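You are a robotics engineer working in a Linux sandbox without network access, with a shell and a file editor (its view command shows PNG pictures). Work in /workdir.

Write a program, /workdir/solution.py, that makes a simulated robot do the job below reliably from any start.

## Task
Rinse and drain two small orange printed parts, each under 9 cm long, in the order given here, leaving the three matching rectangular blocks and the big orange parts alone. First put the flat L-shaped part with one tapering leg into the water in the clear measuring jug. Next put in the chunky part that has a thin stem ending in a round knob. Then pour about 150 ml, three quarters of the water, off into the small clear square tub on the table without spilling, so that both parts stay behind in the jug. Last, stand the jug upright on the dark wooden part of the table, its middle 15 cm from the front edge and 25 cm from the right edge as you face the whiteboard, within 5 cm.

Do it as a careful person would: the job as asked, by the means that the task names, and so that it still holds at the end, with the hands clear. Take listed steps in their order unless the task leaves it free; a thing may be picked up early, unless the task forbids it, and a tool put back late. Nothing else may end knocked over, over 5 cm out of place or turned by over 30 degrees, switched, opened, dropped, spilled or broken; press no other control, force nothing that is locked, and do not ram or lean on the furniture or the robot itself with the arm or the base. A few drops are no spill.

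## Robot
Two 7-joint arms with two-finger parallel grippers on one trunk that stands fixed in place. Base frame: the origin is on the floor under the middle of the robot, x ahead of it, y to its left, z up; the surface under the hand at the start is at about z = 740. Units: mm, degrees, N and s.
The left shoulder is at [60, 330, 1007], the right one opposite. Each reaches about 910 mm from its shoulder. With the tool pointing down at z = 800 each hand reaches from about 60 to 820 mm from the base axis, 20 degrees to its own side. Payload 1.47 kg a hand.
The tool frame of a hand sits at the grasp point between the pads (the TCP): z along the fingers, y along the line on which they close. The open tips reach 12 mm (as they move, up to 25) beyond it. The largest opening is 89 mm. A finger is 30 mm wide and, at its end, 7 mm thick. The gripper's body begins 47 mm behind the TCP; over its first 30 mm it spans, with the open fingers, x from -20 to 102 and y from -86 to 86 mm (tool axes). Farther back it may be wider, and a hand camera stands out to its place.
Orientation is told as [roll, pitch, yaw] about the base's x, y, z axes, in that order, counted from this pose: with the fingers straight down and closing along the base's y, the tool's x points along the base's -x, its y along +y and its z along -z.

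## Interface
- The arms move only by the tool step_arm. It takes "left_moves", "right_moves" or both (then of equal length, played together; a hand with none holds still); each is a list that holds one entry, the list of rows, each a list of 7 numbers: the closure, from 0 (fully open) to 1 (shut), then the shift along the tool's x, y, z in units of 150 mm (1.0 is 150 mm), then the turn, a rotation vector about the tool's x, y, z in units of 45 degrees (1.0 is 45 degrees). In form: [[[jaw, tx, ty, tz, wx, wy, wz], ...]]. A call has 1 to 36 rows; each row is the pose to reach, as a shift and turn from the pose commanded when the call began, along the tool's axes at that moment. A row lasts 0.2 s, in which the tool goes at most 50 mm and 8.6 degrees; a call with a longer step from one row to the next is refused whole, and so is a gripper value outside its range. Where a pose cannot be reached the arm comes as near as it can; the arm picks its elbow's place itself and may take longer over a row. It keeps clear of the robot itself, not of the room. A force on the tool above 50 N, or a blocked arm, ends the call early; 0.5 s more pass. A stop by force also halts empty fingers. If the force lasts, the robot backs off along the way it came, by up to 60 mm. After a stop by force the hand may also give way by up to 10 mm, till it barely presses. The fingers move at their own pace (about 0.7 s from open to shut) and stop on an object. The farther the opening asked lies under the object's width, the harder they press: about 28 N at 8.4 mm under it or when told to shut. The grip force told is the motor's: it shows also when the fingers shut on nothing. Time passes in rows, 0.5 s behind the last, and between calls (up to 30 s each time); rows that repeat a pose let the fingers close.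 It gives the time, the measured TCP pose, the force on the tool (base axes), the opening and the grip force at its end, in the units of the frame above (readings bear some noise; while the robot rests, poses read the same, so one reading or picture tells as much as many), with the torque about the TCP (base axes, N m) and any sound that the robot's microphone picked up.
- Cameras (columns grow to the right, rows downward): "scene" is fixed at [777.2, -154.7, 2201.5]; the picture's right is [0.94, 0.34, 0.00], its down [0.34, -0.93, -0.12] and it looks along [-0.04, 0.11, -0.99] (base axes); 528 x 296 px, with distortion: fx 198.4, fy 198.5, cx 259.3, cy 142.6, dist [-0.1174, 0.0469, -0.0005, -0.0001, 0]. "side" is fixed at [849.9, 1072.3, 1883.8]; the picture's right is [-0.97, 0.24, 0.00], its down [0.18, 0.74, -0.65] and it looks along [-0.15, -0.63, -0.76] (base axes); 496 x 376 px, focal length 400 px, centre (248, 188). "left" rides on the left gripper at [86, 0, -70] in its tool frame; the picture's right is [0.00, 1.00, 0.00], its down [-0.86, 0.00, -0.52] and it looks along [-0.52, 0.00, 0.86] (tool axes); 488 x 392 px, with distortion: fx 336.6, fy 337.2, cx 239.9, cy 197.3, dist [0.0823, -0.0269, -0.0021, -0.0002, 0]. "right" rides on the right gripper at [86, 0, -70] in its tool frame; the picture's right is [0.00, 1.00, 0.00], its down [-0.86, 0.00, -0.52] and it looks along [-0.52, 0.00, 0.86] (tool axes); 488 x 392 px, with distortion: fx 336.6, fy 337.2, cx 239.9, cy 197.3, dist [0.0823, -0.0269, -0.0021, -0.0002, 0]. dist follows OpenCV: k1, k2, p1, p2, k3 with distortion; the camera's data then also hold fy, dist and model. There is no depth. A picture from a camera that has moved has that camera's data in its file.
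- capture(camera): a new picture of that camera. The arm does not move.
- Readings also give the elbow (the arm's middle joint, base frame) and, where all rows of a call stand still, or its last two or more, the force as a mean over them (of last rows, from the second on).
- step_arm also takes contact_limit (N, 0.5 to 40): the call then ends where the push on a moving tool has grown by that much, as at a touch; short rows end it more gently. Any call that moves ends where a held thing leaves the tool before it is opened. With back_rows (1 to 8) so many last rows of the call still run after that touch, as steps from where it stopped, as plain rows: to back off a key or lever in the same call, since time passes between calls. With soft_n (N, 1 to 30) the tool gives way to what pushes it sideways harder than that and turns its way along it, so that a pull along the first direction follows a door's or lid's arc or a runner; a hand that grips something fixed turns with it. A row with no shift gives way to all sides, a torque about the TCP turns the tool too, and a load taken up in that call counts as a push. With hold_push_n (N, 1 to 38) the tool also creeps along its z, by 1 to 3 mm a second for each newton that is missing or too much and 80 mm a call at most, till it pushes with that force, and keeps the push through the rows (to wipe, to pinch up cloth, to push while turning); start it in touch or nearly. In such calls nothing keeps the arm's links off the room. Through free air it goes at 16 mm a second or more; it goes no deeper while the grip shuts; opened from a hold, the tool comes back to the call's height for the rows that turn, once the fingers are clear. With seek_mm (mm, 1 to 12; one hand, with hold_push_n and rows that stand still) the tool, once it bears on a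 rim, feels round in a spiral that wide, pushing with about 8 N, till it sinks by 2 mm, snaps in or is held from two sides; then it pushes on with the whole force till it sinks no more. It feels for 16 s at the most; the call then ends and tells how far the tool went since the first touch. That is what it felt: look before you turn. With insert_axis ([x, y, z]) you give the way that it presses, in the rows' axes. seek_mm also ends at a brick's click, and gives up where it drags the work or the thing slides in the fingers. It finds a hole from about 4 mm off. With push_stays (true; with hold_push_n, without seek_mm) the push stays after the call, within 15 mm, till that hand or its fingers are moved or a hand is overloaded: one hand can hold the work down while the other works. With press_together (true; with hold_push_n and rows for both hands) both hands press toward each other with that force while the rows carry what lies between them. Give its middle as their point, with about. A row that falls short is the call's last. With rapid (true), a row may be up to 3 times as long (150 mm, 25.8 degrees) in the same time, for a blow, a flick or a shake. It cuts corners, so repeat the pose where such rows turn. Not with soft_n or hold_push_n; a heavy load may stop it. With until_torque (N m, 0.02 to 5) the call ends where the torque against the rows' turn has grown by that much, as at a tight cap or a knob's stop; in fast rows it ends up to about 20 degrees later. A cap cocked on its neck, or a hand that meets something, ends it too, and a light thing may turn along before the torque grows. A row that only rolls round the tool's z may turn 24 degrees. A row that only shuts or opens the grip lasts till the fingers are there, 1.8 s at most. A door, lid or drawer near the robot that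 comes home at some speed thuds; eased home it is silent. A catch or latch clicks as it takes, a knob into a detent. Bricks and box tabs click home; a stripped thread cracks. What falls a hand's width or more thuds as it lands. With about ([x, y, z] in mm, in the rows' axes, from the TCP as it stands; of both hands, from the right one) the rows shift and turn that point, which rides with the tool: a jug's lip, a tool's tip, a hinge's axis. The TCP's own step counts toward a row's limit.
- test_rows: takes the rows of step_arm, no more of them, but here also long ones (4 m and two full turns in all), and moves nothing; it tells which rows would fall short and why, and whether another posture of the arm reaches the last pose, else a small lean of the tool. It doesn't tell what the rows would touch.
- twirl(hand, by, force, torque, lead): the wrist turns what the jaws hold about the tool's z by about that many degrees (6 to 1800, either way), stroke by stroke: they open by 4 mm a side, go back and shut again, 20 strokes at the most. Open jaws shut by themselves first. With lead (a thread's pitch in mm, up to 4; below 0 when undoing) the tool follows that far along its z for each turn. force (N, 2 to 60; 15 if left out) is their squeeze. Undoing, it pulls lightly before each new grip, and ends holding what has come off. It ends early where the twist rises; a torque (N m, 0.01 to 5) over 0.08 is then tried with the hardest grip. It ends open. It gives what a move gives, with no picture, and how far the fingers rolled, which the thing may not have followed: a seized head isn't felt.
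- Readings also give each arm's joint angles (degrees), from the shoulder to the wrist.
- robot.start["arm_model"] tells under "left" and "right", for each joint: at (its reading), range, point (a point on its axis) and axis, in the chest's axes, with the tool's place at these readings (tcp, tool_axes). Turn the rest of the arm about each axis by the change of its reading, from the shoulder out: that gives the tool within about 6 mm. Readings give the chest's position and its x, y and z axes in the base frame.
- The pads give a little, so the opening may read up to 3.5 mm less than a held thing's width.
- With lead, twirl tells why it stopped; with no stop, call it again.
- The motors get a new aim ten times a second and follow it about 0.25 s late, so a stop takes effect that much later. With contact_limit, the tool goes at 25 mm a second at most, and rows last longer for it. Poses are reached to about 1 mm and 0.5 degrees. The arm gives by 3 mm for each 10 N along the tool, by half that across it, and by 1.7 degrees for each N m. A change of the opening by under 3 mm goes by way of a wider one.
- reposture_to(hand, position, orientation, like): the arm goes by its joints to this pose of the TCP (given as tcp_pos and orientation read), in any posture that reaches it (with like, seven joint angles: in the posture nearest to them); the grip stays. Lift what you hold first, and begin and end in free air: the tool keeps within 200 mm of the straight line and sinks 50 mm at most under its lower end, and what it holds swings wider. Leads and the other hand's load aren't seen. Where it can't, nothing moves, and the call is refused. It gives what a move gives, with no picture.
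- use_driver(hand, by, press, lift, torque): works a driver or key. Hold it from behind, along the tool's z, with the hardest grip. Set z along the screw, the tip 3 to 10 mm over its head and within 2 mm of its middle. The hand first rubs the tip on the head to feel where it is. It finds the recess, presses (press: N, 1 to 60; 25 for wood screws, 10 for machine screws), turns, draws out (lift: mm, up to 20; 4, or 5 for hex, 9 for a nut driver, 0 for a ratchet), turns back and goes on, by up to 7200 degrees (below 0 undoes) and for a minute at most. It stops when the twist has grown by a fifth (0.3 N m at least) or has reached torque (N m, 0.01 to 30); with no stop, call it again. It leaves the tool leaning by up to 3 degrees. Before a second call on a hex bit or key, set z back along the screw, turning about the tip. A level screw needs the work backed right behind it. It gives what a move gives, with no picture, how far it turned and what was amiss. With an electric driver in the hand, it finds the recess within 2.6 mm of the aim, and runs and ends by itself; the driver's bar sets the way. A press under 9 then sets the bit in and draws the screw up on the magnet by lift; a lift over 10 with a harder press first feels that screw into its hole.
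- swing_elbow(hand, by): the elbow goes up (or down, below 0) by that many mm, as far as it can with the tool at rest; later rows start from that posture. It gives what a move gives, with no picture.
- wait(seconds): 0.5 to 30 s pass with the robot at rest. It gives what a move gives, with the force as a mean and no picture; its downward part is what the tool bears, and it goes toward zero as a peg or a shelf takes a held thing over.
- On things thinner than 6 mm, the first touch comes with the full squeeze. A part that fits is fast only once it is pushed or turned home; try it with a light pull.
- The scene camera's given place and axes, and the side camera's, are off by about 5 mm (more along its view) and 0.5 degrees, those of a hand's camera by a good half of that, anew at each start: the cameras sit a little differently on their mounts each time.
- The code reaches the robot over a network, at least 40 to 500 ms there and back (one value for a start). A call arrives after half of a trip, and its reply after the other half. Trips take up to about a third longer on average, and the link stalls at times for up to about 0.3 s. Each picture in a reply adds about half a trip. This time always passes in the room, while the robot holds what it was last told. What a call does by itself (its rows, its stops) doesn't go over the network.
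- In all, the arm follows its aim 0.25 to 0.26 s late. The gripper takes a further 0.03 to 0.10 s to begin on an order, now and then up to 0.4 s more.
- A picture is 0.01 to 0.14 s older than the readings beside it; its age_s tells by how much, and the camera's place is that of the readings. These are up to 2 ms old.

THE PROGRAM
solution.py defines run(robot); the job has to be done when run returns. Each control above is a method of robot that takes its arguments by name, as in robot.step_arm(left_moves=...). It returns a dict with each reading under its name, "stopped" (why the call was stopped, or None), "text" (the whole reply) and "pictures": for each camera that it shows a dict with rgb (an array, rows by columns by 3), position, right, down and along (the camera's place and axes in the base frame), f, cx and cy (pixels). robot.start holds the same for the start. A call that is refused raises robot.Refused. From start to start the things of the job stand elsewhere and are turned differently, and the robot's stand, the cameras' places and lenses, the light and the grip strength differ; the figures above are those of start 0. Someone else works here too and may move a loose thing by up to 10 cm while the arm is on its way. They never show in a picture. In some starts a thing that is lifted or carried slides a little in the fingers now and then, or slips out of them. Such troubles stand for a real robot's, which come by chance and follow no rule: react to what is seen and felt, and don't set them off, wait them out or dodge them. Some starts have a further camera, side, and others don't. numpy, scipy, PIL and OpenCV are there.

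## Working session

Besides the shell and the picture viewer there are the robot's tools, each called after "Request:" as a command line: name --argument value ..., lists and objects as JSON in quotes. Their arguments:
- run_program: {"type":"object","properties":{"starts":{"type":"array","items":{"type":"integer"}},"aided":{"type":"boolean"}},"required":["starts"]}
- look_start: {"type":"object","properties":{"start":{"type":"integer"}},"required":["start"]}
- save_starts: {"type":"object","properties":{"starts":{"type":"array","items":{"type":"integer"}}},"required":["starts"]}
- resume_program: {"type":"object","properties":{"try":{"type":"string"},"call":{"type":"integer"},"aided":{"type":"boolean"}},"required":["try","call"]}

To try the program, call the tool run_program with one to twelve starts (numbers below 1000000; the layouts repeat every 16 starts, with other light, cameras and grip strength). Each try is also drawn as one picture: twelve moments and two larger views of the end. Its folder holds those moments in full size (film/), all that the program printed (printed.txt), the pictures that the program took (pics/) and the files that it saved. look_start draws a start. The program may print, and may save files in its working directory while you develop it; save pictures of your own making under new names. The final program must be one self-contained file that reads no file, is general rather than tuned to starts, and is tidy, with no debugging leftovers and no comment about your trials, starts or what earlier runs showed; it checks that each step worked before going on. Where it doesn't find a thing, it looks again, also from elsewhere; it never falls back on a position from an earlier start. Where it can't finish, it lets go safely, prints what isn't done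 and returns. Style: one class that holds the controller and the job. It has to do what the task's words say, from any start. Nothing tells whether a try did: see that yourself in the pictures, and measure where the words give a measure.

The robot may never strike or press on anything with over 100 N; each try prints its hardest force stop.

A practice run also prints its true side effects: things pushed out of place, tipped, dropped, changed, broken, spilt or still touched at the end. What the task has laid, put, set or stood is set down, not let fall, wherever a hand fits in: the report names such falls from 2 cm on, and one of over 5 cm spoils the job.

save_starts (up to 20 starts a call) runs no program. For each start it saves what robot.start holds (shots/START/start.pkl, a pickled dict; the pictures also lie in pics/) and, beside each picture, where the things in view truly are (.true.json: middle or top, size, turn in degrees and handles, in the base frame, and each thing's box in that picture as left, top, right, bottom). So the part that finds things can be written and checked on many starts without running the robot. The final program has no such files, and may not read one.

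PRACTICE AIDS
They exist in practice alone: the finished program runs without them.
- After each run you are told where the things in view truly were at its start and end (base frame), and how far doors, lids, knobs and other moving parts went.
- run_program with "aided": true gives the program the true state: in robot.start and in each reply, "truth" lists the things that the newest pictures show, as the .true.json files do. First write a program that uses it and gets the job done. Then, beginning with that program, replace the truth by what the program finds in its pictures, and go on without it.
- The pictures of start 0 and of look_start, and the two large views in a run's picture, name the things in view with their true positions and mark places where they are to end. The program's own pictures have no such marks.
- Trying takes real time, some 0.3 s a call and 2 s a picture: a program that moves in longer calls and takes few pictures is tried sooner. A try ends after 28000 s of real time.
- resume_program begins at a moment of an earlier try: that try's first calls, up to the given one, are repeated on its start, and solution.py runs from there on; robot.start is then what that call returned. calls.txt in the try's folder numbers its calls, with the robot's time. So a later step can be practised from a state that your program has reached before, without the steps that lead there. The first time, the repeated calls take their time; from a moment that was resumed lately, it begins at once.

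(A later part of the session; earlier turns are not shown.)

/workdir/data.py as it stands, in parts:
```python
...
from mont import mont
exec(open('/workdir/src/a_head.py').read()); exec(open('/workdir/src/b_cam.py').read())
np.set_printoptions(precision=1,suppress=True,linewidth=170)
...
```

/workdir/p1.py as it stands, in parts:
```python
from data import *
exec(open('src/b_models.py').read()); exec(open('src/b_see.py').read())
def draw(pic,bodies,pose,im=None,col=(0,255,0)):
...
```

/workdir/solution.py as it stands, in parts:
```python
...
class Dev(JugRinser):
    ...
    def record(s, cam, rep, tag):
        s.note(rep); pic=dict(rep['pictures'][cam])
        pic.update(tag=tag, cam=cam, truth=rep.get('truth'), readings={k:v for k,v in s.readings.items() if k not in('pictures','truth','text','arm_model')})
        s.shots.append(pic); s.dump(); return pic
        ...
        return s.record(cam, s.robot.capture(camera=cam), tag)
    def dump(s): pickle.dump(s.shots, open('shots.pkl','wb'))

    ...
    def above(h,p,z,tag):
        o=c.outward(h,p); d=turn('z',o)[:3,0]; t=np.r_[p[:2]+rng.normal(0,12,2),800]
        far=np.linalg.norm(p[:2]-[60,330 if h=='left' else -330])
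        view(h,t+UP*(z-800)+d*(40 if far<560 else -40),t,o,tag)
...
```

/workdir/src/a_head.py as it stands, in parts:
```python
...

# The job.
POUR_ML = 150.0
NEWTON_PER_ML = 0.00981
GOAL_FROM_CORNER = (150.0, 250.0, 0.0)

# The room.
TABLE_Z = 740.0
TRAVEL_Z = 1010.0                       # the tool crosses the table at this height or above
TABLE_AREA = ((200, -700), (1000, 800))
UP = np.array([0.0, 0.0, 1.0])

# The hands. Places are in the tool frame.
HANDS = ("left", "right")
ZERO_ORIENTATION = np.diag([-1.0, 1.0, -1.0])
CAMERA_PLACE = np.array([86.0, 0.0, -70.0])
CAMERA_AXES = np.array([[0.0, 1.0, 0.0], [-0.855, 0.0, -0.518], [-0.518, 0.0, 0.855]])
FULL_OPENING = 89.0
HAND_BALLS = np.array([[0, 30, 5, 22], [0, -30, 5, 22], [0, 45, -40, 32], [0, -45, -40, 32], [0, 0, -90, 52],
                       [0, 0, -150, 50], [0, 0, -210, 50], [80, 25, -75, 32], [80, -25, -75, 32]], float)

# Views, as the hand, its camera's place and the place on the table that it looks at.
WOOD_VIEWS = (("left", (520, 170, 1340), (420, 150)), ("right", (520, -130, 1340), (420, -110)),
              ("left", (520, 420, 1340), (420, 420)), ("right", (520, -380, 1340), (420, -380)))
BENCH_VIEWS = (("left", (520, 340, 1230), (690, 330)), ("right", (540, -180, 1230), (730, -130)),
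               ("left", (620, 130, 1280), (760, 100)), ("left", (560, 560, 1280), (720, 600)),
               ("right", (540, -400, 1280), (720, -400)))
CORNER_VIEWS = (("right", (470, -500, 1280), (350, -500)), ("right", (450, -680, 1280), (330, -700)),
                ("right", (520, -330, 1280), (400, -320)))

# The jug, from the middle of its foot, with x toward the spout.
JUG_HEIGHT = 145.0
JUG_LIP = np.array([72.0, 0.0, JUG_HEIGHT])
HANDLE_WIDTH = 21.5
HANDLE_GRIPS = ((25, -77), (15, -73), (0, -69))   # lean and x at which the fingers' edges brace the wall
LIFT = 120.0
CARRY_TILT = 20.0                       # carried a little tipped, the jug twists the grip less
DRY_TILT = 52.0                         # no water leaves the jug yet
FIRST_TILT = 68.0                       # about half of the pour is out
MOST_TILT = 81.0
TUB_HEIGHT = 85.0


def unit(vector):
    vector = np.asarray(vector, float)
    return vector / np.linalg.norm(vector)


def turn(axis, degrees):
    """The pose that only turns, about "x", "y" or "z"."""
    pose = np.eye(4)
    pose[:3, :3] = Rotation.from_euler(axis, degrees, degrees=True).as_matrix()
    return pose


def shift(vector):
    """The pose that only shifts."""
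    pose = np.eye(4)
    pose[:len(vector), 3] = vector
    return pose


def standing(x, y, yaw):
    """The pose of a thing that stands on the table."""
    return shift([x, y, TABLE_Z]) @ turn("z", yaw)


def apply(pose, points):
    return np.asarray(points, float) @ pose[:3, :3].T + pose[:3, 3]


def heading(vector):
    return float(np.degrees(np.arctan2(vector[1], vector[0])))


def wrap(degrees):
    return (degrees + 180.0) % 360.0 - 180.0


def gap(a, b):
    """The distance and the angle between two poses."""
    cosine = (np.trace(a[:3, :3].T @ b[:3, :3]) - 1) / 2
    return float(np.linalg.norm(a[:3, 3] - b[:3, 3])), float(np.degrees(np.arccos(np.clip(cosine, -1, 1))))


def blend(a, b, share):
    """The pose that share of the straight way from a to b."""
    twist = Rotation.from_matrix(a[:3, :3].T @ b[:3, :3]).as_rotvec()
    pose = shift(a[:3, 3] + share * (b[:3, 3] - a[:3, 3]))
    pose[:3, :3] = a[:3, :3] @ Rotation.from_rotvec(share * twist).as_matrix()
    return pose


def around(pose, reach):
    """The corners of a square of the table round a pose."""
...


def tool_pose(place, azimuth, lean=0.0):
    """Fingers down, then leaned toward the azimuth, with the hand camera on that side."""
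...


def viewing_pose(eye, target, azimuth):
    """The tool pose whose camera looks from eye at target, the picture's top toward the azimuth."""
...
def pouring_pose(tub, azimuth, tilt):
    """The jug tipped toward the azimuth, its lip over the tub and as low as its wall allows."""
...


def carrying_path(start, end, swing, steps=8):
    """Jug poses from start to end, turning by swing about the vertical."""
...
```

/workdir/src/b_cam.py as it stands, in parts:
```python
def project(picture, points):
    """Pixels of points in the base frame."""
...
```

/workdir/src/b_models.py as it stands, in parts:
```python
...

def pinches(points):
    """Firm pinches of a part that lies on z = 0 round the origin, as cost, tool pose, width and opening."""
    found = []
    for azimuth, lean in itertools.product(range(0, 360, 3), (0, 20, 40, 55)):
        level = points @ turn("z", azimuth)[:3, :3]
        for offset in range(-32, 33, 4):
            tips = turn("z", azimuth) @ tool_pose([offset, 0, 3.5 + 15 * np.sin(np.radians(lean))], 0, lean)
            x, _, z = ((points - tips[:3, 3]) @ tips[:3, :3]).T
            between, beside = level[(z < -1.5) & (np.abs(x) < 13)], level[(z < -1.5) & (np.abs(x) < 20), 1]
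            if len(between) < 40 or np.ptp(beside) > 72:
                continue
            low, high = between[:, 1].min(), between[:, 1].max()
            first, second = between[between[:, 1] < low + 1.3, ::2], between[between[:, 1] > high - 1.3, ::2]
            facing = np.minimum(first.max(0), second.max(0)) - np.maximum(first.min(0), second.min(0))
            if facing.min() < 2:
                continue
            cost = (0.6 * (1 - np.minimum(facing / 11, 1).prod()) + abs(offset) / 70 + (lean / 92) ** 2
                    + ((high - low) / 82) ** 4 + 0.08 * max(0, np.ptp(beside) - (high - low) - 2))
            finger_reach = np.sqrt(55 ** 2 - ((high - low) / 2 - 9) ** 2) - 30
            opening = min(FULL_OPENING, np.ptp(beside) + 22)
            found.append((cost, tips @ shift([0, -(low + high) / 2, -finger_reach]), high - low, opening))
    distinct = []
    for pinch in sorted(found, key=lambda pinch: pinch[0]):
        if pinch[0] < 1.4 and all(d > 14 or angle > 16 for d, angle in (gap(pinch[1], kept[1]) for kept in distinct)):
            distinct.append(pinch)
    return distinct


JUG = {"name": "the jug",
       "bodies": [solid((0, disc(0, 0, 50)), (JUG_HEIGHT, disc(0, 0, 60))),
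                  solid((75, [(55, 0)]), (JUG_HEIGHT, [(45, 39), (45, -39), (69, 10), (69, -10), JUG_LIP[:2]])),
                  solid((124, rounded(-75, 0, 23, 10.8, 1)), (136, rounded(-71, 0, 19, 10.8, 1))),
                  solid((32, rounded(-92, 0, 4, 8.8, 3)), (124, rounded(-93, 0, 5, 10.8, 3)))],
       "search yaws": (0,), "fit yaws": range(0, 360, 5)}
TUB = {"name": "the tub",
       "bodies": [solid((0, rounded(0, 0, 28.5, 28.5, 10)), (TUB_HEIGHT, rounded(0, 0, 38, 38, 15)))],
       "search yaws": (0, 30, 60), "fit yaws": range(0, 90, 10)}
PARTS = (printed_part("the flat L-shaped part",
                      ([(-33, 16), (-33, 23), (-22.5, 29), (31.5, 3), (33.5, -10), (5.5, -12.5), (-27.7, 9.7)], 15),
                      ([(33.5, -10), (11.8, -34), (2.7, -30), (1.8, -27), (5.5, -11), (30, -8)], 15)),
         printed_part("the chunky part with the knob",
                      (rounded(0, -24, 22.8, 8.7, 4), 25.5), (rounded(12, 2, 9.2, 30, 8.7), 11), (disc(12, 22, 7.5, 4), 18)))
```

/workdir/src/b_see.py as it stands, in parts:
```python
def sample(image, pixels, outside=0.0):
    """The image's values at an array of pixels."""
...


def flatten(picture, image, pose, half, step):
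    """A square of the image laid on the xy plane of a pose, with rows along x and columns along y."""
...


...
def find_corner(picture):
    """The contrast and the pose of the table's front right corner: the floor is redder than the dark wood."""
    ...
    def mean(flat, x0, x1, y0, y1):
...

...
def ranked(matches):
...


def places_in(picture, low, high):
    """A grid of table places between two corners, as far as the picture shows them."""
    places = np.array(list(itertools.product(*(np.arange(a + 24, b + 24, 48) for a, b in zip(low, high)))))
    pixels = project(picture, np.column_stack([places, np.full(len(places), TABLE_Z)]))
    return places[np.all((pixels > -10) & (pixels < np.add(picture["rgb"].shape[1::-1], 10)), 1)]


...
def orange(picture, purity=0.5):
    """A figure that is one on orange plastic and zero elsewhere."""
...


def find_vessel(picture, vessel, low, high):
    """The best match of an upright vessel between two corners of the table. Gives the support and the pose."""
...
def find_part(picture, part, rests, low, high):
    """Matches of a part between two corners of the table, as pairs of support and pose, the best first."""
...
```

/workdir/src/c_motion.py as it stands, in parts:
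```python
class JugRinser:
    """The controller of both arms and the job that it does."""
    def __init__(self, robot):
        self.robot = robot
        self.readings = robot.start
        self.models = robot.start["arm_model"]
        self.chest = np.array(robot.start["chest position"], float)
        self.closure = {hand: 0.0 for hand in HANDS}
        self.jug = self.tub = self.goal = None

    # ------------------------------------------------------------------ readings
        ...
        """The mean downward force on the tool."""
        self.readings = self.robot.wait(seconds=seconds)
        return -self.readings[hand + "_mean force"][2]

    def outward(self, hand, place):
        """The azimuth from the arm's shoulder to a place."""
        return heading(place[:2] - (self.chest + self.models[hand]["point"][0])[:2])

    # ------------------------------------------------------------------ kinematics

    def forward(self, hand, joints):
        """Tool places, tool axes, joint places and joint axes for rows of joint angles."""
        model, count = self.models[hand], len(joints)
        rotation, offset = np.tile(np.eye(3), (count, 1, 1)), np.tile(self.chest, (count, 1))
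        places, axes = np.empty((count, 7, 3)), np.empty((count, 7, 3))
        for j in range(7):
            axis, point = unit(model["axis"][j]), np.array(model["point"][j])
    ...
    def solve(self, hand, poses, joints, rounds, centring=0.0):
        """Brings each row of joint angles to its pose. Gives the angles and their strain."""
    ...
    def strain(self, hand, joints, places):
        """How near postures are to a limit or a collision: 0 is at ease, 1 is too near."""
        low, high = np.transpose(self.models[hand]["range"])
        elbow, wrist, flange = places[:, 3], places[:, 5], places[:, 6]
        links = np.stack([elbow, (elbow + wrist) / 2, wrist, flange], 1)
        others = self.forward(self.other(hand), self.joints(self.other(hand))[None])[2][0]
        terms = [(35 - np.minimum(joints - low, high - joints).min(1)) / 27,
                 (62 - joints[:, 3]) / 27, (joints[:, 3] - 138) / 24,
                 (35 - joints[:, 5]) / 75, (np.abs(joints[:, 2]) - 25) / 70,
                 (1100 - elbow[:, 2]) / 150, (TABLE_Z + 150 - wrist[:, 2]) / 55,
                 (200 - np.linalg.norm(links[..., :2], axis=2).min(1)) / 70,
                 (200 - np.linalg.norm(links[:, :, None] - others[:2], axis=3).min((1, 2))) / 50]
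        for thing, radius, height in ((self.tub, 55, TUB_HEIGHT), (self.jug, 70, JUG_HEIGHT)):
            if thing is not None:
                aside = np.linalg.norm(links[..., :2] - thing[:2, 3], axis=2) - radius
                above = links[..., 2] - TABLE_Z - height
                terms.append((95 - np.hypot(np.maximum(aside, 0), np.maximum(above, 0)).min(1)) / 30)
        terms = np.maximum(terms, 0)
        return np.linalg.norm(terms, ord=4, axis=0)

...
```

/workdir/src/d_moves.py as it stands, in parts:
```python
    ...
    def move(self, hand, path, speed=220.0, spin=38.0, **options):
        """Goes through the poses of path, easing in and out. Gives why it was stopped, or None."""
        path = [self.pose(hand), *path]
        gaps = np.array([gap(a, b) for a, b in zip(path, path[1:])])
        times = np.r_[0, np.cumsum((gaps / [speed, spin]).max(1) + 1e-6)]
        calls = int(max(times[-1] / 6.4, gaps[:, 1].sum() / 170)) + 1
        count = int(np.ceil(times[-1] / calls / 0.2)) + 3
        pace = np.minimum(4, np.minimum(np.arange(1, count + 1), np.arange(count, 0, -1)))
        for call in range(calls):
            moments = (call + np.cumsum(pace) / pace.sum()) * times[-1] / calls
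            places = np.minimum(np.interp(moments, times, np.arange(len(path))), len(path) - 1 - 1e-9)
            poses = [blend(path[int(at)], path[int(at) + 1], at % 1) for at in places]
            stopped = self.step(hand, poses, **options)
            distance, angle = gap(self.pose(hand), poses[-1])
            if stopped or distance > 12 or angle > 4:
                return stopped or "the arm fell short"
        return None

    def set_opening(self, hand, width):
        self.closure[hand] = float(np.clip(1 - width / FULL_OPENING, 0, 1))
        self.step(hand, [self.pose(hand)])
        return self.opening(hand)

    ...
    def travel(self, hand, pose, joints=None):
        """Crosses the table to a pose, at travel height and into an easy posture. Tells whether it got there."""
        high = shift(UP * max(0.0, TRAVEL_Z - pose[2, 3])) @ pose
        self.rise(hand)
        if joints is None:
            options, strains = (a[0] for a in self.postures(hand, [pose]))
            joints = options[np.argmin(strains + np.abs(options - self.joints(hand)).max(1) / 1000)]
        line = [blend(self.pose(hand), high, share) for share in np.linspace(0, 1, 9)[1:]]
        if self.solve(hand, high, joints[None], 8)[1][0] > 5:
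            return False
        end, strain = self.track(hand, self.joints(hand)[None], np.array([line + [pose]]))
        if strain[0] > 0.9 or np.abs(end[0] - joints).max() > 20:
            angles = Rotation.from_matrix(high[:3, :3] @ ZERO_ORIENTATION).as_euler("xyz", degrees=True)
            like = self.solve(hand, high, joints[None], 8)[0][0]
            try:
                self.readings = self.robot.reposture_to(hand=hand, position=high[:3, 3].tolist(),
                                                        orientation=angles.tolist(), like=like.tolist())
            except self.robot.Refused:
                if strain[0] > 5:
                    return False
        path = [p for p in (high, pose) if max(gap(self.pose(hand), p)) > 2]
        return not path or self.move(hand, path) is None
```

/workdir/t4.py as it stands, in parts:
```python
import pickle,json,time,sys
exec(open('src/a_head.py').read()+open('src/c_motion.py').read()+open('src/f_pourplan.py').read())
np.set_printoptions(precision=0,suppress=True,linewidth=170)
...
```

```bash
cd /workdir && mv src/f_pourplan.py old_pourplan.py && python3 - <<'E'
def sub(f,a,b):
    s=open(f).read(); assert s.count(a)==1,(f,a,s.count(a)); open(f,'w').write(s.replace(a,b))
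s=open('src/a_head.py').read()
a=s.index('# The job.'); b=s.index('def unit(')
s=s[:a]+'''# The job.
POUR_ML = 150.0
NEWTON_PER_ML = 0.00981
GOAL_FROM_CORNER = (150.0, 250.0, 0.0)

# The room.
TABLE_Z = 740.0
TRAVEL_Z = 1010.0                       # the tool crosses the table at this height or above
TABLE_AREA = ((200, -700), (1000, 800))
WOOD_AREA = ((240, -600), (660, 700))
UP = np.array([0.0, 0.0, 1.0])

# The hands. Places are in the tool frame.
HANDS = ("left", "right")
ZERO_ORIENTATION = np.diag([-1.0, 1.0, -1.0])
CAMERA_PLACE = np.array([86.0, 0.0, -70.0])
CAMERA_AXES = np.array([[0.0, 1.0, 0.0], [-0.855, 0.0, -0.518], [-0.518, 0.0, 0.855]])
FULL_OPENING = 89.0
TOUCH = 4.0                             # a careful move ends at this force
HAND_BALLS = np.array([[0, 30, 5, 22], [0, -30, 5, 22], [0, 45, -40, 32], [0, -45, -40, 32], [0, 0, -90, 52],
                       [0, 0, -150, 50], [0, 0, -210, 50], [80, 25, -75, 32], [80, -25, -75, 32]], float)

# Views, as the hand, its camera's place and the place on the table that it looks at.
WOOD_VIEWS = (("left", (520, 170, 1340), (420, 150)), ("right", (520, -130, 1340), (420, -110)),
              ("left", (520, 420, 1340), (420, 420)), ("right", (520, -380, 1340), (420, -380)))
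BENCH_VIEWS = (("left", (520, 340, 1230), (690, 330)), ("right", (540, -180, 1230), (730, -130)),
               ("left", (620, 130, 1280), (760, 100)), ("left", (560, 560, 1280), (720, 600)),
               ("right", (540, -400, 1280), (720, -400)))
CORNER_VIEWS = (("right", (470, -500, 1280), (350, -500)), ("right", (450, -680, 1280), (330, -700)),
                ("right", (520, -330, 1280), (400, -320)))
RESTING_VIEWS = {"left": ((430, 560, 1230), (430, 220, TABLE_Z), 20), "right": ((430, -560, 1230), (430, -140, TABLE_Z), -20)}

# The jug, from the middle of its foot, with x toward the spout.
JUG_HEIGHT = 145.0
JUG_LIP = np.array([72.0, 0.0, JUG_HEIGHT])
JUG_MIDDLE = np.array([-7.0, 0.0, 0.0])  # between the middle of its foot and that of its outline
RELEASE_Z = TABLE_Z + 121               # the knuckles stay just over the rim
HANDLE_WIDTH = 21.5
HANDLE_GRIPS = ((0.0, 25, (-77, 0, 130)), (0.1, 15, (-73, 0, 130)), (0.3, 0, (-69, 0, 133)))  # cost, lean and place
LIFT = 120.0
CARRY_TILT = 20.0                       # carried a little tipped, the jug twists the grip less
DRY_TILT = 50.0                         # no water leaves the jug yet
FIRST_TILT = 68.0                       # about half of the pour is out
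LIKELY_TILT = 81.0                      # the arm must be able to tip this far
MOST_TILT = 88.0
TUB_HEIGHT = 85.0


'''+s[b:]
s=s.replace('''def gap(a, b):''','''def apart(a, b):
    """The distance between two poses as seen from above."""
    return float(np.linalg.norm(a[:2, 3] - b[:2, 3]))


def gap(a, b):''')
open('src/a_head.py','w').write(s)

s=open('src/c_motion.py').read()
s=s.replace('''        self.jug = self.tub = self.goal = None
''','''        self.working = "left"
        self.table_views = itertools.cycle(BENCH_VIEWS + WOOD_VIEWS)
        self.known_pinches = {}
        self.jug = self.tub = None
        self.jug_in_the_way = True
        self.drained_weight = None
''')
a=s.index('    def outward('); b=s.index('    # ------------------------------------------------------------------ kinematics')
s=s[:a]+'''    def holds_something(self, hand):
        return self.closure[hand] == 1 and self.opening(hand) > 5

    def from_shoulder(self, hand, pose):
        """The level way from the arm's shoulder to the wrist, for a tool pose."""
        return (apply(pose, [0, 0, -170]) - self.chest - self.models[hand]["point"][0])[:2]

    @staticmethod
    def other(hand):
        return HANDS[hand == "left"]

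'''+s[b:]
a=s.index('        for thing, radius, height in'); 
s=s[:a].rstrip()[:-1]+''',
                 (95 - self.clearance(links).min(1)) / 30]
        return np.linalg.norm(np.maximum(terms, 0), ord=4, axis=0)

    def clearance(self, points):
        """How far points are from the vessels that stand on the table."""
        columns = [] if self.tub is None else [(self.tub, 48, TUB_HEIGHT)]
        if self.jug is not None and self.jug_in_the_way:
            columns += [(self.jug, 66, JUG_HEIGHT), (self.jug @ shift([-80, 0, 0]), 22, JUG_HEIGHT)]
        distances = [np.full(points.shape[:-1], 500.0)]
        for foot, radius, height in columns:
            aside = np.linalg.norm(points[..., :2] - foot[:2, 3], axis=-1) - radius
            distances.append(np.hypot(np.maximum(aside, 0), np.maximum(points[..., 2] - TABLE_Z - height, 0)))
        return np.min(distances, 0)

    def postures(self, hand, poses):
        """Several postures for each pose, from spread guesses. Gives angles and strains by pose."""
        sense = np.sign(self.models[hand]["axis"][0][2])
        seeds = np.array([[0, 15, 0, 100, roll, 60, spin] for roll, spin in
                          ((0, 0), (0, 120), (0, -120), (60, -110), (-60, 110), (60, 60), (-60, -60))], float)
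        joints = np.tile(np.vstack([seeds, self.joints(hand)]), (len(poses), 1, 1))
        for rows, pose in zip(joints, poses):
            rows[:-1, 0] = sense * heading(self.from_shoulder(hand, pose))
        joints, strain = self.solve(hand, np.repeat(poses, len(seeds) + 1, 0), joints.reshape(-1, 7), 30, centring=0.2)
        return joints.reshape(len(poses), -1, 7), strain.reshape(len(poses), -1)

    def track(self, hand, joints, paths):
        """Follows one path of poses from each posture. Gives the last angles and the worst strain."""
        worst = np.zeros(len(joints))
        for poses in np.swapaxes(paths, 0, 1):
            joints, strain = self.solve(hand, poses, joints, 5)
            worst = np.maximum(worst, strain)
        return joints, worst

    def easiest(self, options, hands=HANDS):
        """Picks from options that each begin with a cost and a path of tool poses.

        Gives the hand, its posture at the beginning of the path and the option, or None if all are too hard.
        """
        choices = []
        for hand in hands if options else ():
            paths = np.array([option[1] for option in options])
            joints = self.postures(hand, paths[:, 0])[0]
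            each = joints.shape[1]
            joints = joints.reshape(-1, 7)
            strain = self.track(hand, joints, np.repeat(paths, each, 0))[1]
            costs = (np.repeat([option[0] for option in options], each) + strain + 10 * (strain > 1.1)
                     + np.abs(joints - self.joints(hand)).max(1) / 800 + 0.2 * (hand != self.working))
            if costs.min() < 10:
                choices.append((costs.min(), hand, joints[costs.argmin()], options[costs.argmin() // each]))
        return cheapest(choices)[1:] if choices else None
'''
open('src/c_motion.py','w').write(s)
sub('src/b_see.py','''def places_in(''','''def cheapest(choices):
    return min(choices, key=lambda choice: choice[0])


def places_in(''')
open('src/b_see.py','a').write('''

def clutter_round(picture, part, pose):
    """A figure that is one on the dark and the orange things round a part."""
    grey = cv2.GaussianBlur(picture["rgb"].mean(2).astype(np.float32), (0, 0), 0.8)
    ground = np.percentile(flatten(picture, grey, standing(*pose[:2, 3], 0), 60, 3), 60)
    figure = np.maximum(orange(picture), grey < 0.35 * ground).astype(np.float32)
    for body in part["bodies"]:
        outline = cv2.convexHull(project(picture, apply(pose, body)).round().astype(np.int32))
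        cv2.fillConvexPoly(figure, outline, 0)
        cv2.polylines(figure, [outline], True, 0, 5)
    return figure


def orange_in(picture, jug):
    """The area in square mm that orange things cover on the water in the jug."""
    flat = flatten(picture, orange(picture, 0.3), jug @ shift(35 * UP), 56, 2.0)
    x, y = np.meshgrid(*[np.linspace(-56, 56, len(flat))] * 2)
    return 4.0 * float(flat[np.hypot(x, y) < 56].sum())
''')

s=open('src/d_moves.py').read()
a=s.index('    def set_opening(')
s=s[:a]+'''    def feel(self, hand, path, speed=25.0, **options):
        """Moves slowly and stops at a touch. Gives why it was stopped, or None."""
        return self.move(hand, path, speed, contact_limit=TOUCH, **options)

    def set_opening(self, hand, width):
        self.closure[hand] = float(np.clip(1 - width / FULL_OPENING, 0, 1))
        self.step(hand, [self.pose(hand)])
        return self.opening(hand)

    def raised(self, hand, pose):
        """The pose lifted to travel height and drawn in as far as the arm's reach needs it."""
        if pose[2, 3] >= TRAVEL_Z:
            return pose
        outward = self.from_shoulder(hand, pose)
        return shift([*(unit(outward) * min(0, 610 - np.linalg.norm(outward))), TRAVEL_Z - pose[2, 3]]) @ pose

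    def travel(self, hand, pose, joints=None):
        """Crosses the table to a pose, at travel height and into an easy posture. Tells whether it got there."""
        if self.pose(hand)[2, 3] < TRAVEL_Z - 15 and self.move(hand, [self.raised(hand, self.pose(hand))]):
            return False
        if joints is None:
            options, strains = (a[0] for a in self.postures(hand, [pose]))
            joints = options[np.argmin(strains + np.abs(options - self.joints(hand)).max(1) / 800)]
        high = self.raised(hand, pose)
        like, strain = self.solve(hand, high, joints[None], 10)
        if strain[0] > 5:
            return False
        line = [blend(self.pose(hand), high, share) for share in np.linspace(0, 1, 9)[1:]]
        end, strain = self.track(hand, self.joints(hand)[None], np.array([line]))
        if strain[0] > 0.9 or np.abs(end - like).max() > 20:
            if not self.reposture(hand, high, like[0]) and strain[0] > 5:
                return False
        if max(gap(self.pose(hand), high)) > 2 and self.move(hand, [high]):
            return False
        return pose is high or self.feel(hand, [pose]) is None

    def reposture(self, hand, pose, joints):
        """Goes to a pose by the joints. Tells whether the robot took the call."""
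        angles = Rotation.from_matrix(pose[:3, :3] @ ZERO_ORIENTATION).as_euler("xyz", degrees=True)
        try:
            self.readings = self.robot.reposture_to(hand=hand, position=pose[:3, 3].tolist(),
                                                    orientation=angles.tolist(), like=joints.tolist())
        except self.robot.Refused:
            return False
        return True

    def park(self, hand):
        """Takes a hand out of the way, to where it watches the dark wood."""
        resting = viewing_pose(*RESTING_VIEWS[hand])
        if max(gap(self.pose(hand), resting)) > 10:
            self.travel(hand, resting)

    def go(self, hand, pose, joints=None):
        """Parks the other hand and travels. Tells whether it got there."""
        self.park(self.other(hand))
        self.working = hand
        return self.travel(hand, pose, joints)
'''
open('src/d_moves.py','w').write(s)
E
cat > src/e_look.py <<'E'

    # ------------------------------------------------------------------ looking

    def look(self, camera):
        return self.robot.capture(camera=camera)["pictures"][camera]

    def views(self, views):
        """A picture from each of the views that can be reached."""
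        for hand, eye, target in views:
            if self.go(hand, viewing_pose(eye, (*target, TABLE_Z), 0)):
                yield self.look(hand)

    def look_down(self, pose):
        """A picture from above of the table round a pose. A hand that holds a part keeps it near."""
        target = np.array([*pose[:2, 3], TABLE_Z + 60])
        options = [(abs(ahead - 40) / 400, [viewing_pose(target + turn("z", azimuth)[:3, 0] * ahead + 340 * UP, target, azimuth)])
                   for azimuth in range(-90, 91, 30) for ahead in (40, -40, -140, -260)]
        choice = self.easiest(options, [hand for hand in HANDS if not self.holds_something(self.other(hand))])
        if choice:
            hand, joints, (_, path) = choice
            self.go(hand, path[0], joints)
        return self.look(self.working)

    def locate(self, vessel, near):
        """Measures a vessel from above, searching the wood if it is not near a pose. Gives its pose and the picture."""
        spotted = (find_vessel(picture, vessel, *WOOD_AREA) for picture in self.views(WOOD_VIEWS))
        for support, pose in itertools.chain([] if near is None else [(1.0, near)], spotted):
            for _ in range(3):
                if support < 0.42:
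                    break
                aim, picture = pose, self.look_down(pose)
                support, pose = find_vessel(picture, vessel, *around(aim, 150))
                if support > 0.42 and apart(pose, aim) < 45:
                    return pose, picture
        raise RuntimeError(f"{vessel['name']} is not to be seen standing on the table")

    def measure_jug(self):
        """Measures the jug anew. Gives the orange area in it."""
        self.jug, picture = self.locate(JUG, self.jug)
        return orange_in(picture, self.jug)

    def measure_tub(self):
        self.tub = self.locate(TUB, self.tub)[0]

    def jug_is_still_there(self, hand):
        """Checks from close by that the jug stands where it was measured."""
        support, pose = find_vessel(self.look(hand), JUG, *around(self.jug, 130))
        return support > 0.3 and apart(pose, self.jug) < 12

    def find_goal(self):
        """The place for the jug, from the table's front right corner as seen in two views."""
        for picture in self.views(CORNER_VIEWS):
            contrast, corner = find_corner(picture)
            if contrast > 0.15 and np.all(corner[:2, 3] < self.jug[:2, 3] - [50, 0]):
                place = corner[:2, 3]
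                for second in self.views([("right", (*(place + [200, 40]), 1260), place + [80, 30])]):
                    contrast, again = find_corner(second)
                    if contrast > 0.15 and apart(corner, again) < 25:
                        return (apply(corner, GOAL_FROM_CORNER) + apply(again, GOAL_FROM_CORNER))[:2] / 2
        raise RuntimeError("the table's front right corner is not to be seen")
E
cat > src/f_parts.py <<'E'

    # ------------------------------------------------------------------ the parts

    def find(self, part, near, doubted):
        """Looks for a part round a pose, then all over the table, lying on its base and then on any side.

        A match counts for less where it was doubted before. Gives the picture and the pose.
        """
        count = len(BENCH_VIEWS + WOOD_VIEWS)
        nearby = [] if near is None else [(self.look_down(near), part["rests"], around(near, 200))]
        all_over = ((picture, rests, TABLE_AREA) for rests in (part["rests"][:1], part["rests"])
                    for picture in self.views(itertools.islice(self.table_views, count)))
        for picture, rests, area in itertools.chain(nearby, all_over):
            matches = ranked((support - 0.1 * sum(apart(pose, doubt) < 25 for doubt in doubted), pose)
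                             for support, pose in find_part(picture, part, rests, *area) if apart(pose, self.jug) > 55)
            if matches and matches[0][0] > 0.44:
                return picture, matches[0][1]
        raise RuntimeError(f"{part['name']} is not to be seen on the table")

    def plan_pinch(self, picture, part, pose, failed):
        """The easiest pinch of a part that keeps off its neighbours, with a hand that also reaches into the jug."""
        rest = rest_of(part, pose)
        key = part["name"], rest.tobytes()
        if key not in self.known_pinches:
            self.known_pinches[key] = pinches(apply(rest, part["skin"]))
        clutter = clutter_round(picture, part, pose)
        options = []
        for cost, grasp, width, opening in self.known_pinches[key]:
            grasp = pose @ np.linalg.inv(rest) @ grasp
            path = [grasp @ shift([0, 0, -100]), grasp]
            room = [(self.clearance(apply(tool, HAND_BALLS[:, :3])) - HAND_BALLS[:, 3]).min() for tool in path]
            soles = apply(grasp, [(x, side * (opening / 2 + y), 18) for x in range(-16, 17, 4)
                                  for y in range(-6, 13, 3) for side in (1, -1)])
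            cost += 3 * sample(clutter, project(picture, soles)).mean() + max(0, 25 - min(room)) / 25
            cost += 0.5 * sum(max(gap(grasp, tried)) < 15 for tried in failed)
            if room[0] > 5 and room[1] > -12:
                options.append((cost, path, width, opening))
        ways_in = self.ways_into_jug(np.zeros((1, 3)))
        return self.easiest(options, [hand for hand in HANDS if self.easiest(ways_in, [hand])])

    def pinch(self, hand, grasp, width, opening):
        """Comes down round a part and grips it. Tells whether it is in the hand."""
        self.set_opening(hand, opening)
        self.feel(hand, [shift(50 * UP) @ grasp, grasp])
        if gap(self.pose(hand), grasp)[0] < 6 and abs(self.set_opening(hand, 0) - width) < 6:
            return True
        self.let_go(hand, opening)
        return False

    def let_go(self, hand, opening, rise=80.0):
        """Opens the fingers so far, draws them straight up and opens them fully."""
        self.set_opening(hand, opening)
        self.move(hand, [shift(rise * UP) @ self.pose(hand)], speed=100.0)
        self.set_opening(hand, FULL_OPENING)

    def pick(self, part, near):
        """Finds a part and grips it. Gives the hand and the part's corners in the tool frame."""
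        doubted, failed, sighting = [], [], None
        for _ in range(12):
            picture, near = sighting or self.find(part, near, doubted)
            sighting, choice = None, self.plan_pinch(picture, part, near, failed)
            if choice is None:
                doubted.append(near)
                continue
            hand, joints, (_, (before, grasp), width, opening) = choice
            if not self.go(hand, before, joints):
                failed.append(grasp)
                continue
            picture = self.look(hand)
            support, seen = (find_part(picture, part, [rest_of(part, near)], *around(near, 130)) or [(0, None)])[0]
            if support < 0.48:
                doubted.append(near)
            elif max(gap(seen, near)) > 15:
                sighting = picture, seen
            elif self.pinch(hand, seen @ np.linalg.inv(near) @ grasp, width, opening):
                return hand, apply(np.linalg.inv(self.pose(hand)) @ seen, np.concatenate(part["bodies"]))
            else:
                failed.append(grasp)
        raise RuntimeError(f"{part['name']} could not be gripped")

    def ways_into_jug(self, corners):
        """Options to lower a held part into the middle of the jug, as deep as the hand fits."""
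        outline = np.vstack([corners, [(x, y, -20) for x in (-15, 15) for y in (-38, 38)]])
        options = []
        for azimuth, lean in itertools.product(range(0, 360, 30), (0, 15, 30, 40)):
            tool = tool_pose([0, 0, RELEASE_Z + lean / 4], azimuth, lean)
            middle, radius = cv2.minEnclosingCircle(apply(tool, outline)[:, :2].astype(np.float32))
            tool = shift(self.jug[:2, 3] - middle) @ tool
            options.append((lean / 60 + max(0, radius - 45) / 15, [shift(115 * UP) @ tool, tool]))
        return options

    def put_in_jug(self, hand, corners):
        """Carries a held part into the jug, or back if that fails. Gives the tool's pose where the part left it."""
        origin, checked = self.pose(hand), False
        self.move(hand, [shift(60 * UP) @ origin], speed=100.0)
        try:
            for _ in range(5):
                choice = self.holds_something(hand) and self.easiest(self.ways_into_jug(corners), [hand])
                if not choice:
                    break
                _, joints, (_, (over, inside)) = choice
                if not self.go(hand, over, joints) or not self.holds_something(hand):
                    continue
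                if checked or self.jug_is_still_there(hand):
                    if self.feel(hand, [inside], speed=20.0) and self.holds_something(hand):
                        self.move(hand, [shift(5 * UP) @ self.pose(hand)])
                    if self.pose(hand)[2, 3] < inside[2, 3] + 15 or not self.holds_something(hand):
                        return self.release(hand, 115.0)
                    self.move(hand, [over], speed=100.0)
                last = self.jug
                self.measure_jug()
                checked = apart(last, self.jug) < 10
            if self.holds_something(hand):
                raise RuntimeError("the hand does not get into the jug")
        except RuntimeError:
            if self.go(hand, shift(50 * UP) @ origin):
                self.feel(hand, [origin])
            self.release(hand, 80.0)
            raise
        return self.release(hand, 0.0)

    def release(self, hand, rise):
        """Lets go of a part. Gives the tool's pose at that moment."""
        pose = self.pose(hand)
        self.let_go(hand, self.opening(hand) + 14, rise)
        return pose

    def rinse(self, part, covered):
        """Puts a part into the jug, in which orange things cover an area. Gives the area that they cover then."""
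        last = None
        for _ in range(5):
            last = self.put_in_jug(*self.pick(part, last))
            area = self.measure_jug()
            if area > covered + 400 or (area > 500 and apart(last, self.jug) < 35):
                return area
        raise RuntimeError(f"{part['name']} did not get into the jug")
E
cat >> src/b_models.py <<'E'
E
python3 - <<'E'
def sub(f,a,b):
    s=open(f).read(); assert s.count(a)==1,(f,a,s.count(a)); open(f,'w').write(s.replace(a,b))
sub('/workdir/src/b_models.py','def pinches(points):','''def rest_of(part, pose):
    """The resting pose of a part that has the same side down as a pose."""
    return max(part["rests"], key=lambda rest: rest[2, :3] @ pose[2, :3])


def pinches(points):''')
E
cat > src/g_jug.py <<'E'

    # ------------------------------------------------------------------ planning the jug's ways

    def plan_carry(self, hand, grip, joints, start, ending):
        """Ways to carry the jug from start, with each turn about the vertical, the easiest first.

        ending gives a cost and the last poses for the spout's azimuth. A way is its cost, its path and the last posture.
        """
        swings, costs, paths = np.arange(-260, 261, 20), [], []
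        for swing in swings:
            cost, last = ending(heading(start[:3, 1]) - 90 + swing)
            costs.append(cost + abs(swing) / 900)
            paths.append(carrying_path(start, last[0], swing) + last[1:])
        ends, strain = self.track(hand, np.tile(joints, (len(swings), 1)), np.array(paths) @ grip)
        return sorted(zip(costs + strain + 2 * (strain > 1), paths, ends), key=lambda way: way[0])

    def plan_standing(self, hand, grip, joints, start, place, handle_near=False):
        """The cost and the path of the easiest way to stand the jug at a place, its handle off the tub."""
        def ending(azimuth):
            end = standing(*place, azimuth) @ shift(-JUG_MIDDLE)
            crowded = apart(end @ shift([-85, 0, 0]), self.tub) < 85 or apart(end, self.tub) < 115
            return 10 * crowded + handle_near * abs(wrap(azimuth)) / 90, [shift(LIFT * UP) @ end, end]

        return self.plan_carry(hand, grip, joints, start, ending)[0][:2]

    def plan_pour(self, hand, grip, joints, start, goal):
        """The cost and the path of the easiest way to the tub from which the jug can be tipped and taken on to the goal."""
        tilts = np.linspace(CARRY_TILT, LIKELY_TILT, 6)
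        ways = self.plan_carry(hand, grip, joints, start, lambda azimuth: (
            0, [pouring_pose(self.tub, azimuth, tilt) for tilt in (*tilts, *tilts[-2::-1])]))
        return cheapest([(cost if cost > 2 else max(cost, self.plan_standing(hand, grip, end, path[-1], goal)[0]),
                          path[:2 - 2 * len(tilts)]) for cost, path, end in ways[:3]])

    def plan_hold(self, plan_on):
        """The easiest way to take the jug from which plan_on leads on. Gives the hand, the grip and the posture, or None."""
        holds, lifted = [], shift(LIFT * UP) @ self.jug
        for hand, (cost, lean, place) in itertools.product(HANDS, HANDLE_GRIPS):
            grip = tool_pose(place, 180, -lean)
            before = self.jug @ grip @ shift([0, 0, -70])
            path = np.array([[self.raised(hand, before), before, self.jug @ grip, lifted @ grip]])
            joints, strains = (a[0] for a in self.postures(hand, [before]))
            joints = joints[np.argsort(strains)][:np.sum(strains < 1)]
            for n, posture in enumerate(joints):
                if all(np.abs(posture - earlier).max() > 25 for earlier in joints[:n]):
                    end, strain = self.track(hand, posture[None], path)
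                    worst = max(strain[0], plan_on(hand, grip, end[0], lifted)[0]) if strain[0] < 1 else 10
                    if worst < 2:
                        holds.append((cost + worst, hand, grip, posture))
        return cheapest(holds)[1:] if holds else None

    # ------------------------------------------------------------------ the jug

    def take_jug(self, hand, grip, joints):
        """Grips the jug's handle and lifts it. Tells whether the hand bears it."""
        grasp = self.jug @ grip
        if not self.go(hand, grasp @ shift([0, 0, -70]), joints):
            return False
        if not self.jug_is_still_there(hand) and self.jug_checks < 1:
            self.jug_checks += 1
            return False
        self.jug_checks = 0
        self.set_opening(hand, 72)
        if self.feel(hand, [grasp]) is None and abs(self.set_opening(hand, 0) - HANDLE_WIDTH) < 3.5:
            self.move(hand, [shift(15 * UP) @ grasp], speed=20.0)
            if self.weigh(hand, 1.5) > 1.2 and self.holds_something(hand):
                self.move(hand, [shift(LIFT * UP) @ grasp], speed=80.0)
            else:
                self.feel(hand, [grasp])
                self.set_opening(hand, 72)
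        if self.holds_something(hand) and self.pose(hand)[2, 3] > grasp[2, 3] + 10:
            return True
        self.leave_jug(hand)
        return False

    def leave_jug(self, hand):
        self.set_opening(hand, 72)
        self.move(hand, [self.pose(hand) @ shift([0, 0, -60])], speed=60.0)
        self.set_opening(hand, FULL_OPENING)

    def held_jug(self, hand, grip):
        return self.pose(hand) @ np.linalg.inv(grip)

    def carry(self, hand, grip, path):
        return self.move(hand, [pose @ grip for pose in path], speed=120.0, spin=28.0)

    def stand_jug(self, hand, grip, places, handle_near=False):
        """Sets the held jug down at the first of the places that the arm reaches, and lets go."""
        start = self.held_jug(hand, grip)
        for place in places:
            cost, path = self.plan_standing(hand, grip, self.joints(hand), start, place, handle_near)
            if cost < 10:
                break
        if self.holds_something(hand):
            self.carry(hand, grip, path[1:-1] + [shift(30 * UP) @ path[-1]])
        if self.holds_something(hand):
            self.feel(hand, [shift(-12 * UP) @ path[-1] @ grip], speed=12.0)
        self.leave_jug(hand)

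    def tip(self, hand, grip, azimuth, start, end, rate):
        """Tips the jug about its lip from one tilt to another. Gives why it was stopped, or None."""
        tilts = np.linspace(start, end, int(abs(end - start) / 3) + 2)[1:]
        return self.feel(hand, [pouring_pose(self.tub, azimuth, tilt) @ grip for tilt in tilts], spin=rate)

    def pour(self, hand, grip, goal):
        """Carries the held jug to the tub and pours by weight. Gives how many ml are missing, or None if it did not get to it."""
        cost, path = self.plan_pour(hand, grip, self.joints(hand), self.held_jug(hand, grip), goal)
        if cost > 10 or self.carry(hand, grip, path[1:]):
            return None
        azimuth, tilt, missing = heading(path[-1][:3, 0]), DRY_TILT, None
        self.check_tub("hover")
        if self.tip(hand, grip, azimuth, CARRY_TILT, tilt, 10.0) is None:
            if self.drained_weight is None:
                self.drained_weight = self.weigh(hand, 20.0) - POUR_ML * NEWTON_PER_ML
            self.check_tub("dry")
            further = FIRST_TILT - tilt
            while further > 0 and self.tip(hand, grip, azimuth, tilt, tilt + further, 2.5) is None:
                tilt += further
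                self.weigh(hand, 2.0)
                missing = (self.weigh(hand, 12.0) - self.drained_weight) / NEWTON_PER_ML
                further = 0 if missing < 7 else min(np.clip(missing / 9, 1, 4), MOST_TILT - tilt)
        if self.holds_something(hand):
            tilt = np.degrees(np.arccos(self.held_jug(hand, grip)[2, 2]))
            self.tip(hand, grip, azimuth, tilt, CARRY_TILT, 12.0)
        return missing

    def check_tub(self, tag):
        pass

    def drain(self, goal):
        """Pours the water off into the tub and stands the jug at the goal."""
        self.jug_in_the_way, self.jug_checks = False, 0
        for _ in range(6):
            self.measure_tub()
            self.measure_jug()
            origin = apply(self.jug, JUG_MIDDLE)[:2]
            hold = self.plan_hold(lambda *held: self.plan_pour(*held, goal))
            if hold is None:
                side = 1 if self.jug[1, 3] > self.tub[1, 3] else -1
                self.move_jug((goal[0] + 10, self.tub[1, 3] + 190 * side), handle_near=True)
            elif self.take_jug(*hold):
                missing = self.pour(*hold[:2], goal)
                poured = missing is not None and missing < 20
                self.stand_jug(*hold[:2], [goal, origin] if poured else [origin, goal])
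                self.jug = standing(*self.held_place, 0) if False else self.jug
                if poured:
                    self.jug = standing(*goal, 0)
                    return
        raise RuntimeError("the water could not be poured off")

    def move_jug(self, place, handle_near=False):
        """Takes the jug from where it was measured to a place."""
        hold = self.plan_hold(lambda *held: self.plan_standing(*held, place, handle_near))
        if hold is None:
            raise RuntimeError("no hand can take the jug by its handle")
        if self.take_jug(*hold):
            self.stand_jug(*hold[:2], [place, apply(self.jug, JUG_MIDDLE)[:2]], handle_near)
            self.jug = standing(*place, 0)
E
cat > src/h_job.py <<'E'

    # ------------------------------------------------------------------ the job

    def settle_jug(self, goal):
        """Sees that the jug stands at the goal, and takes it there if not. Gives the orange area in it."""
        for _ in range(4):
            area = self.measure_jug()
            if np.linalg.norm(apply(self.jug, JUG_MIDDLE)[:2] - goal) < 22:
                return area
            self.move_jug(goal)
        raise RuntimeError("the jug does not stand at its place")

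    def do_job(self):
        steps = [f"put {part['name']} into the jug" for part in PARTS] + ["pour the water off", "stand the jug at its place"]
        try:
            covered = self.measure_jug()
            self.tub = next((pose for support, pose in [(1, None)]), None)
            self.measure_tub()
            for part in PARTS:
                covered = self.rinse(part, covered)
                steps.pop(0)
            goal = self.find_goal()
            self.drain(goal)
            steps.pop(0)
            if self.settle_jug(goal) < 0.5 * covered:
                raise RuntimeError("the parts are not both to be seen in the jug")
            print("The job is done.")
        except (RuntimeError, self.robot.Refused) as trouble:
            print(f"Stopped: {trouble}. Not done: {'; '.join(steps)}.")
        self.park(self.working)
E
sed -i '/self.held_place/d' src/g_jug.py; sed -i '/self.tub = next/d' src/h_job.py
cat > src/y_run.py <<'E'


def run(robot):
    JugRinser(robot).do_job()
E
cat > src/z_dev.py <<'E'


import pickle, time as _time, sys as _sys, traceback as _tb
np.set_printoptions(precision=0, suppress=True, linewidth=170)
def _p(p): return '(%.0f %.0f %.0f)'%(*p[:2,3],heading(p[:3,1])-90 if heading(p[:3,1])>-90 else heading(p[:3,1])+270)
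class Dev(JugRinser):
    """Logs and records only."""
    def __init__(s, robot):
        super().__init__(robot); s.shots=[]; s.known={}; s.lines=[]; s.note(robot.start)
    def log(s,*a,loud=False):
        line='%.0f '%s.readings['time']+' '.join(str(x) for x in a); s.lines.append(line); open('log.txt','a').write(line+'\n')
        if loud: print(line)
    def note(s, rep):
        for t in rep.get('truth') or []:
            o=s.known.get(t['name'])
            if o and 'centre' in t and np.linalg.norm(np.subtract(o['centre'],t['centre']))>8 and s.closure['left']<1 and s.closure['right']<1: s.log('TRUTH',t['name'],o['centre'],o['yaw'],'->',t['centre'],t['yaw'],t['tilt'])
            s.known[t['name']]=t
    def look(s, cam, tag=None):
        rep=s.robot.capture(camera=cam); s.note(rep); pic=dict(rep['pictures'][cam])
        pic.update(tag=tag or _sys._getframe(1).f_code.co_name, cam=cam, truth=rep.get('truth'), jug=s.jug, tub=s.tub, readings={k:v for k,v in s.readings.items() if k not in('pictures','truth','text','arm_model')})
        s.shots.append(pic); s.log('look',len(s.shots)-1,cam,pic['tag']); return pic
    def dump(s): pickle.dump(s.shots, open('shots.pkl','wb'))
    def step(s, hand, poses, **o):
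        w=s.opening(hand); r=super().step(hand,poses,**o); s.note(s.readings); t=s.readings['text']
        snd=[l for l in t.split('\n') if 'sound' in l or 'hear' in l]
        if r or snd: s.log('STOP',hand,s.pose(hand)[:3,3],s.readings[hand+'_force'],'w',w,s.opening(hand),(r or '')[:110],snd)
        elif len(poses)>1 and s.closure[hand]==1 and abs(w-s.opening(hand))>0.8: s.log('WIDTH',w,s.opening(hand))
        return r
    def move(s, hand, path, *a, **o):
        r=super().move(hand,path,*a,**o)
        if r=='the arm fell short': s.log('SHORT',hand,path[-1][:3,3],s.pose(hand)[:3,3],s.joints(hand),loud=True)
        return r
    def reposture(s,hand,pose,joints):
        r=super().reposture(hand,pose,joints); s.log('reposture',hand,r,s.joints(hand),s.readings['stopped'] or ''); return r
    def locate(s,v,near):
        r=super().locate(v,near); s.log('locate',v['name'],_p(r[0]),'area %.0f'%orange_in(r[1],r[0])); return r
    def find(s,part,near,doubted):
        r=super().find(part,near,doubted); s.log('find',part['name'],_p(r[1]),'z %.0f'%r[1][2,3],loud=near is not None); return r
    def plan_pinch(s,*a):
        r=super().plan_pinch(*a); s.log('pinch plan',r and (r[0],'%.2f'%r[2][0],r[2][1][1][:3,3],'az %.0f lean %.0f w %.0f'%(heading(r[2][1][1][:3,0]),np.degrees(np.arccos(-r[2][1][1][2,2])),r[2][2]))); return r
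    def pinch(s,hand,*a):
        r=super().pinch(hand,*a); s.log('pinched',r,s.opening(hand),loud=not r); return r
    def release(s,hand,rise):
        s.log('release',s.pose(hand)[:3,3],s.opening(hand),s.readings[hand+'_force'],loud=s.opening(hand)<5); return super().release(hand,rise)
    def jug_is_still_there(s,hand):
        r=super().jug_is_still_there(hand); s.log('still there',r,loud=not r); return r
    def find_goal(s):
        r=super().find_goal(); s.log('goal',r); return r
    def plan_hold(s,f):
        t=_time.time(); r=super().plan_hold(f); s.log('hold',r and (r[0],r[1][:3,3],r[2]),'%.0fs'%(_time.time()-t),loud=r is None); return r
    def take_jug(s,*a):
        r=super().take_jug(*a); s.log('take',r,s.opening(a[0]),loud=not r); s.dump(); return r
    def weigh(s,hand,sec):
        w=super().weigh(hand,sec); s.log('weigh',sec,'%.2f'%w,'tool',s.pose(hand)[:3,3],s.opening(hand),s.readings[hand+'_moment']); return w
    def tip(s,hand,grip,az,a,b,rate):
        r=super().tip(hand,grip,az,a,b,rate); s.log('tip az %.0f %.1f -> %.1f'%(az,a,b),s.joints(hand)); return r
    def pour(s,*a):
        r=super().pour(*a); s.log('poured, missing',r and round(r),loud=True); return r
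E
cat > ex8.py <<'E'
class Dev2(Dev):
    def allcams(s,tag):
        for cam in s.robot.start['pictures']: s.look(cam,tag)
    def check_tub(s,tag): s.allcams(tag)
    def take_jug(s,hand,*a):
        s.park(s.other(hand))
        for cam in s.robot.start['pictures']:
            if cam!=hand: s.look(cam,'ref')
        r=super().take_jug(hand,*a)
        if r: s.allcams('lifted')
        return r
    def leave_jug(s,hand):
        s.look(hand,'leave'); super().leave_jug(hand)
    def release(s,hand,rise):
        s.look(hand,'release'); return super().release(hand,rise)
    def tip(s,hand,grip,az,a,b,rate):
        if b<a: s.look(s.other(hand),'poured'); s.look('scene','poured')
        return super().tip(hand,grip,az,a,b,rate)
def run(robot):
    c=Dev2(robot)
    try: c.do_job()
    except Exception: print(_tb.format_exc())
    c.dump()
E
cat > build.sh <<'E'
#!/bin/bash
# build.sh [extra.py] : with extra a dev build, without it the final file
cd /workdir
cat src/a_head.py src/b_cam.py src/b_models.py src/b_see.py > core.py; printf '\n\n' >> core.py
cat src/c_motion.py src/d_moves.py src/e_look.py src/f_parts.py src/g_jug.py src/h_job.py >> core.py
if [ -n "$1" ]; then cat core.py src/z_dev.py $1 > solution.py; else cat core.py src/y_run.py > solution.py; fi
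python3 -m py_compile solution.py && wc -l solution.py
E
./build.sh ex8.py; python3 -m pyflakes solution.py 2>&1 | head
```

```text
1155 solution.py
python3.13: No module named pyflakes
```

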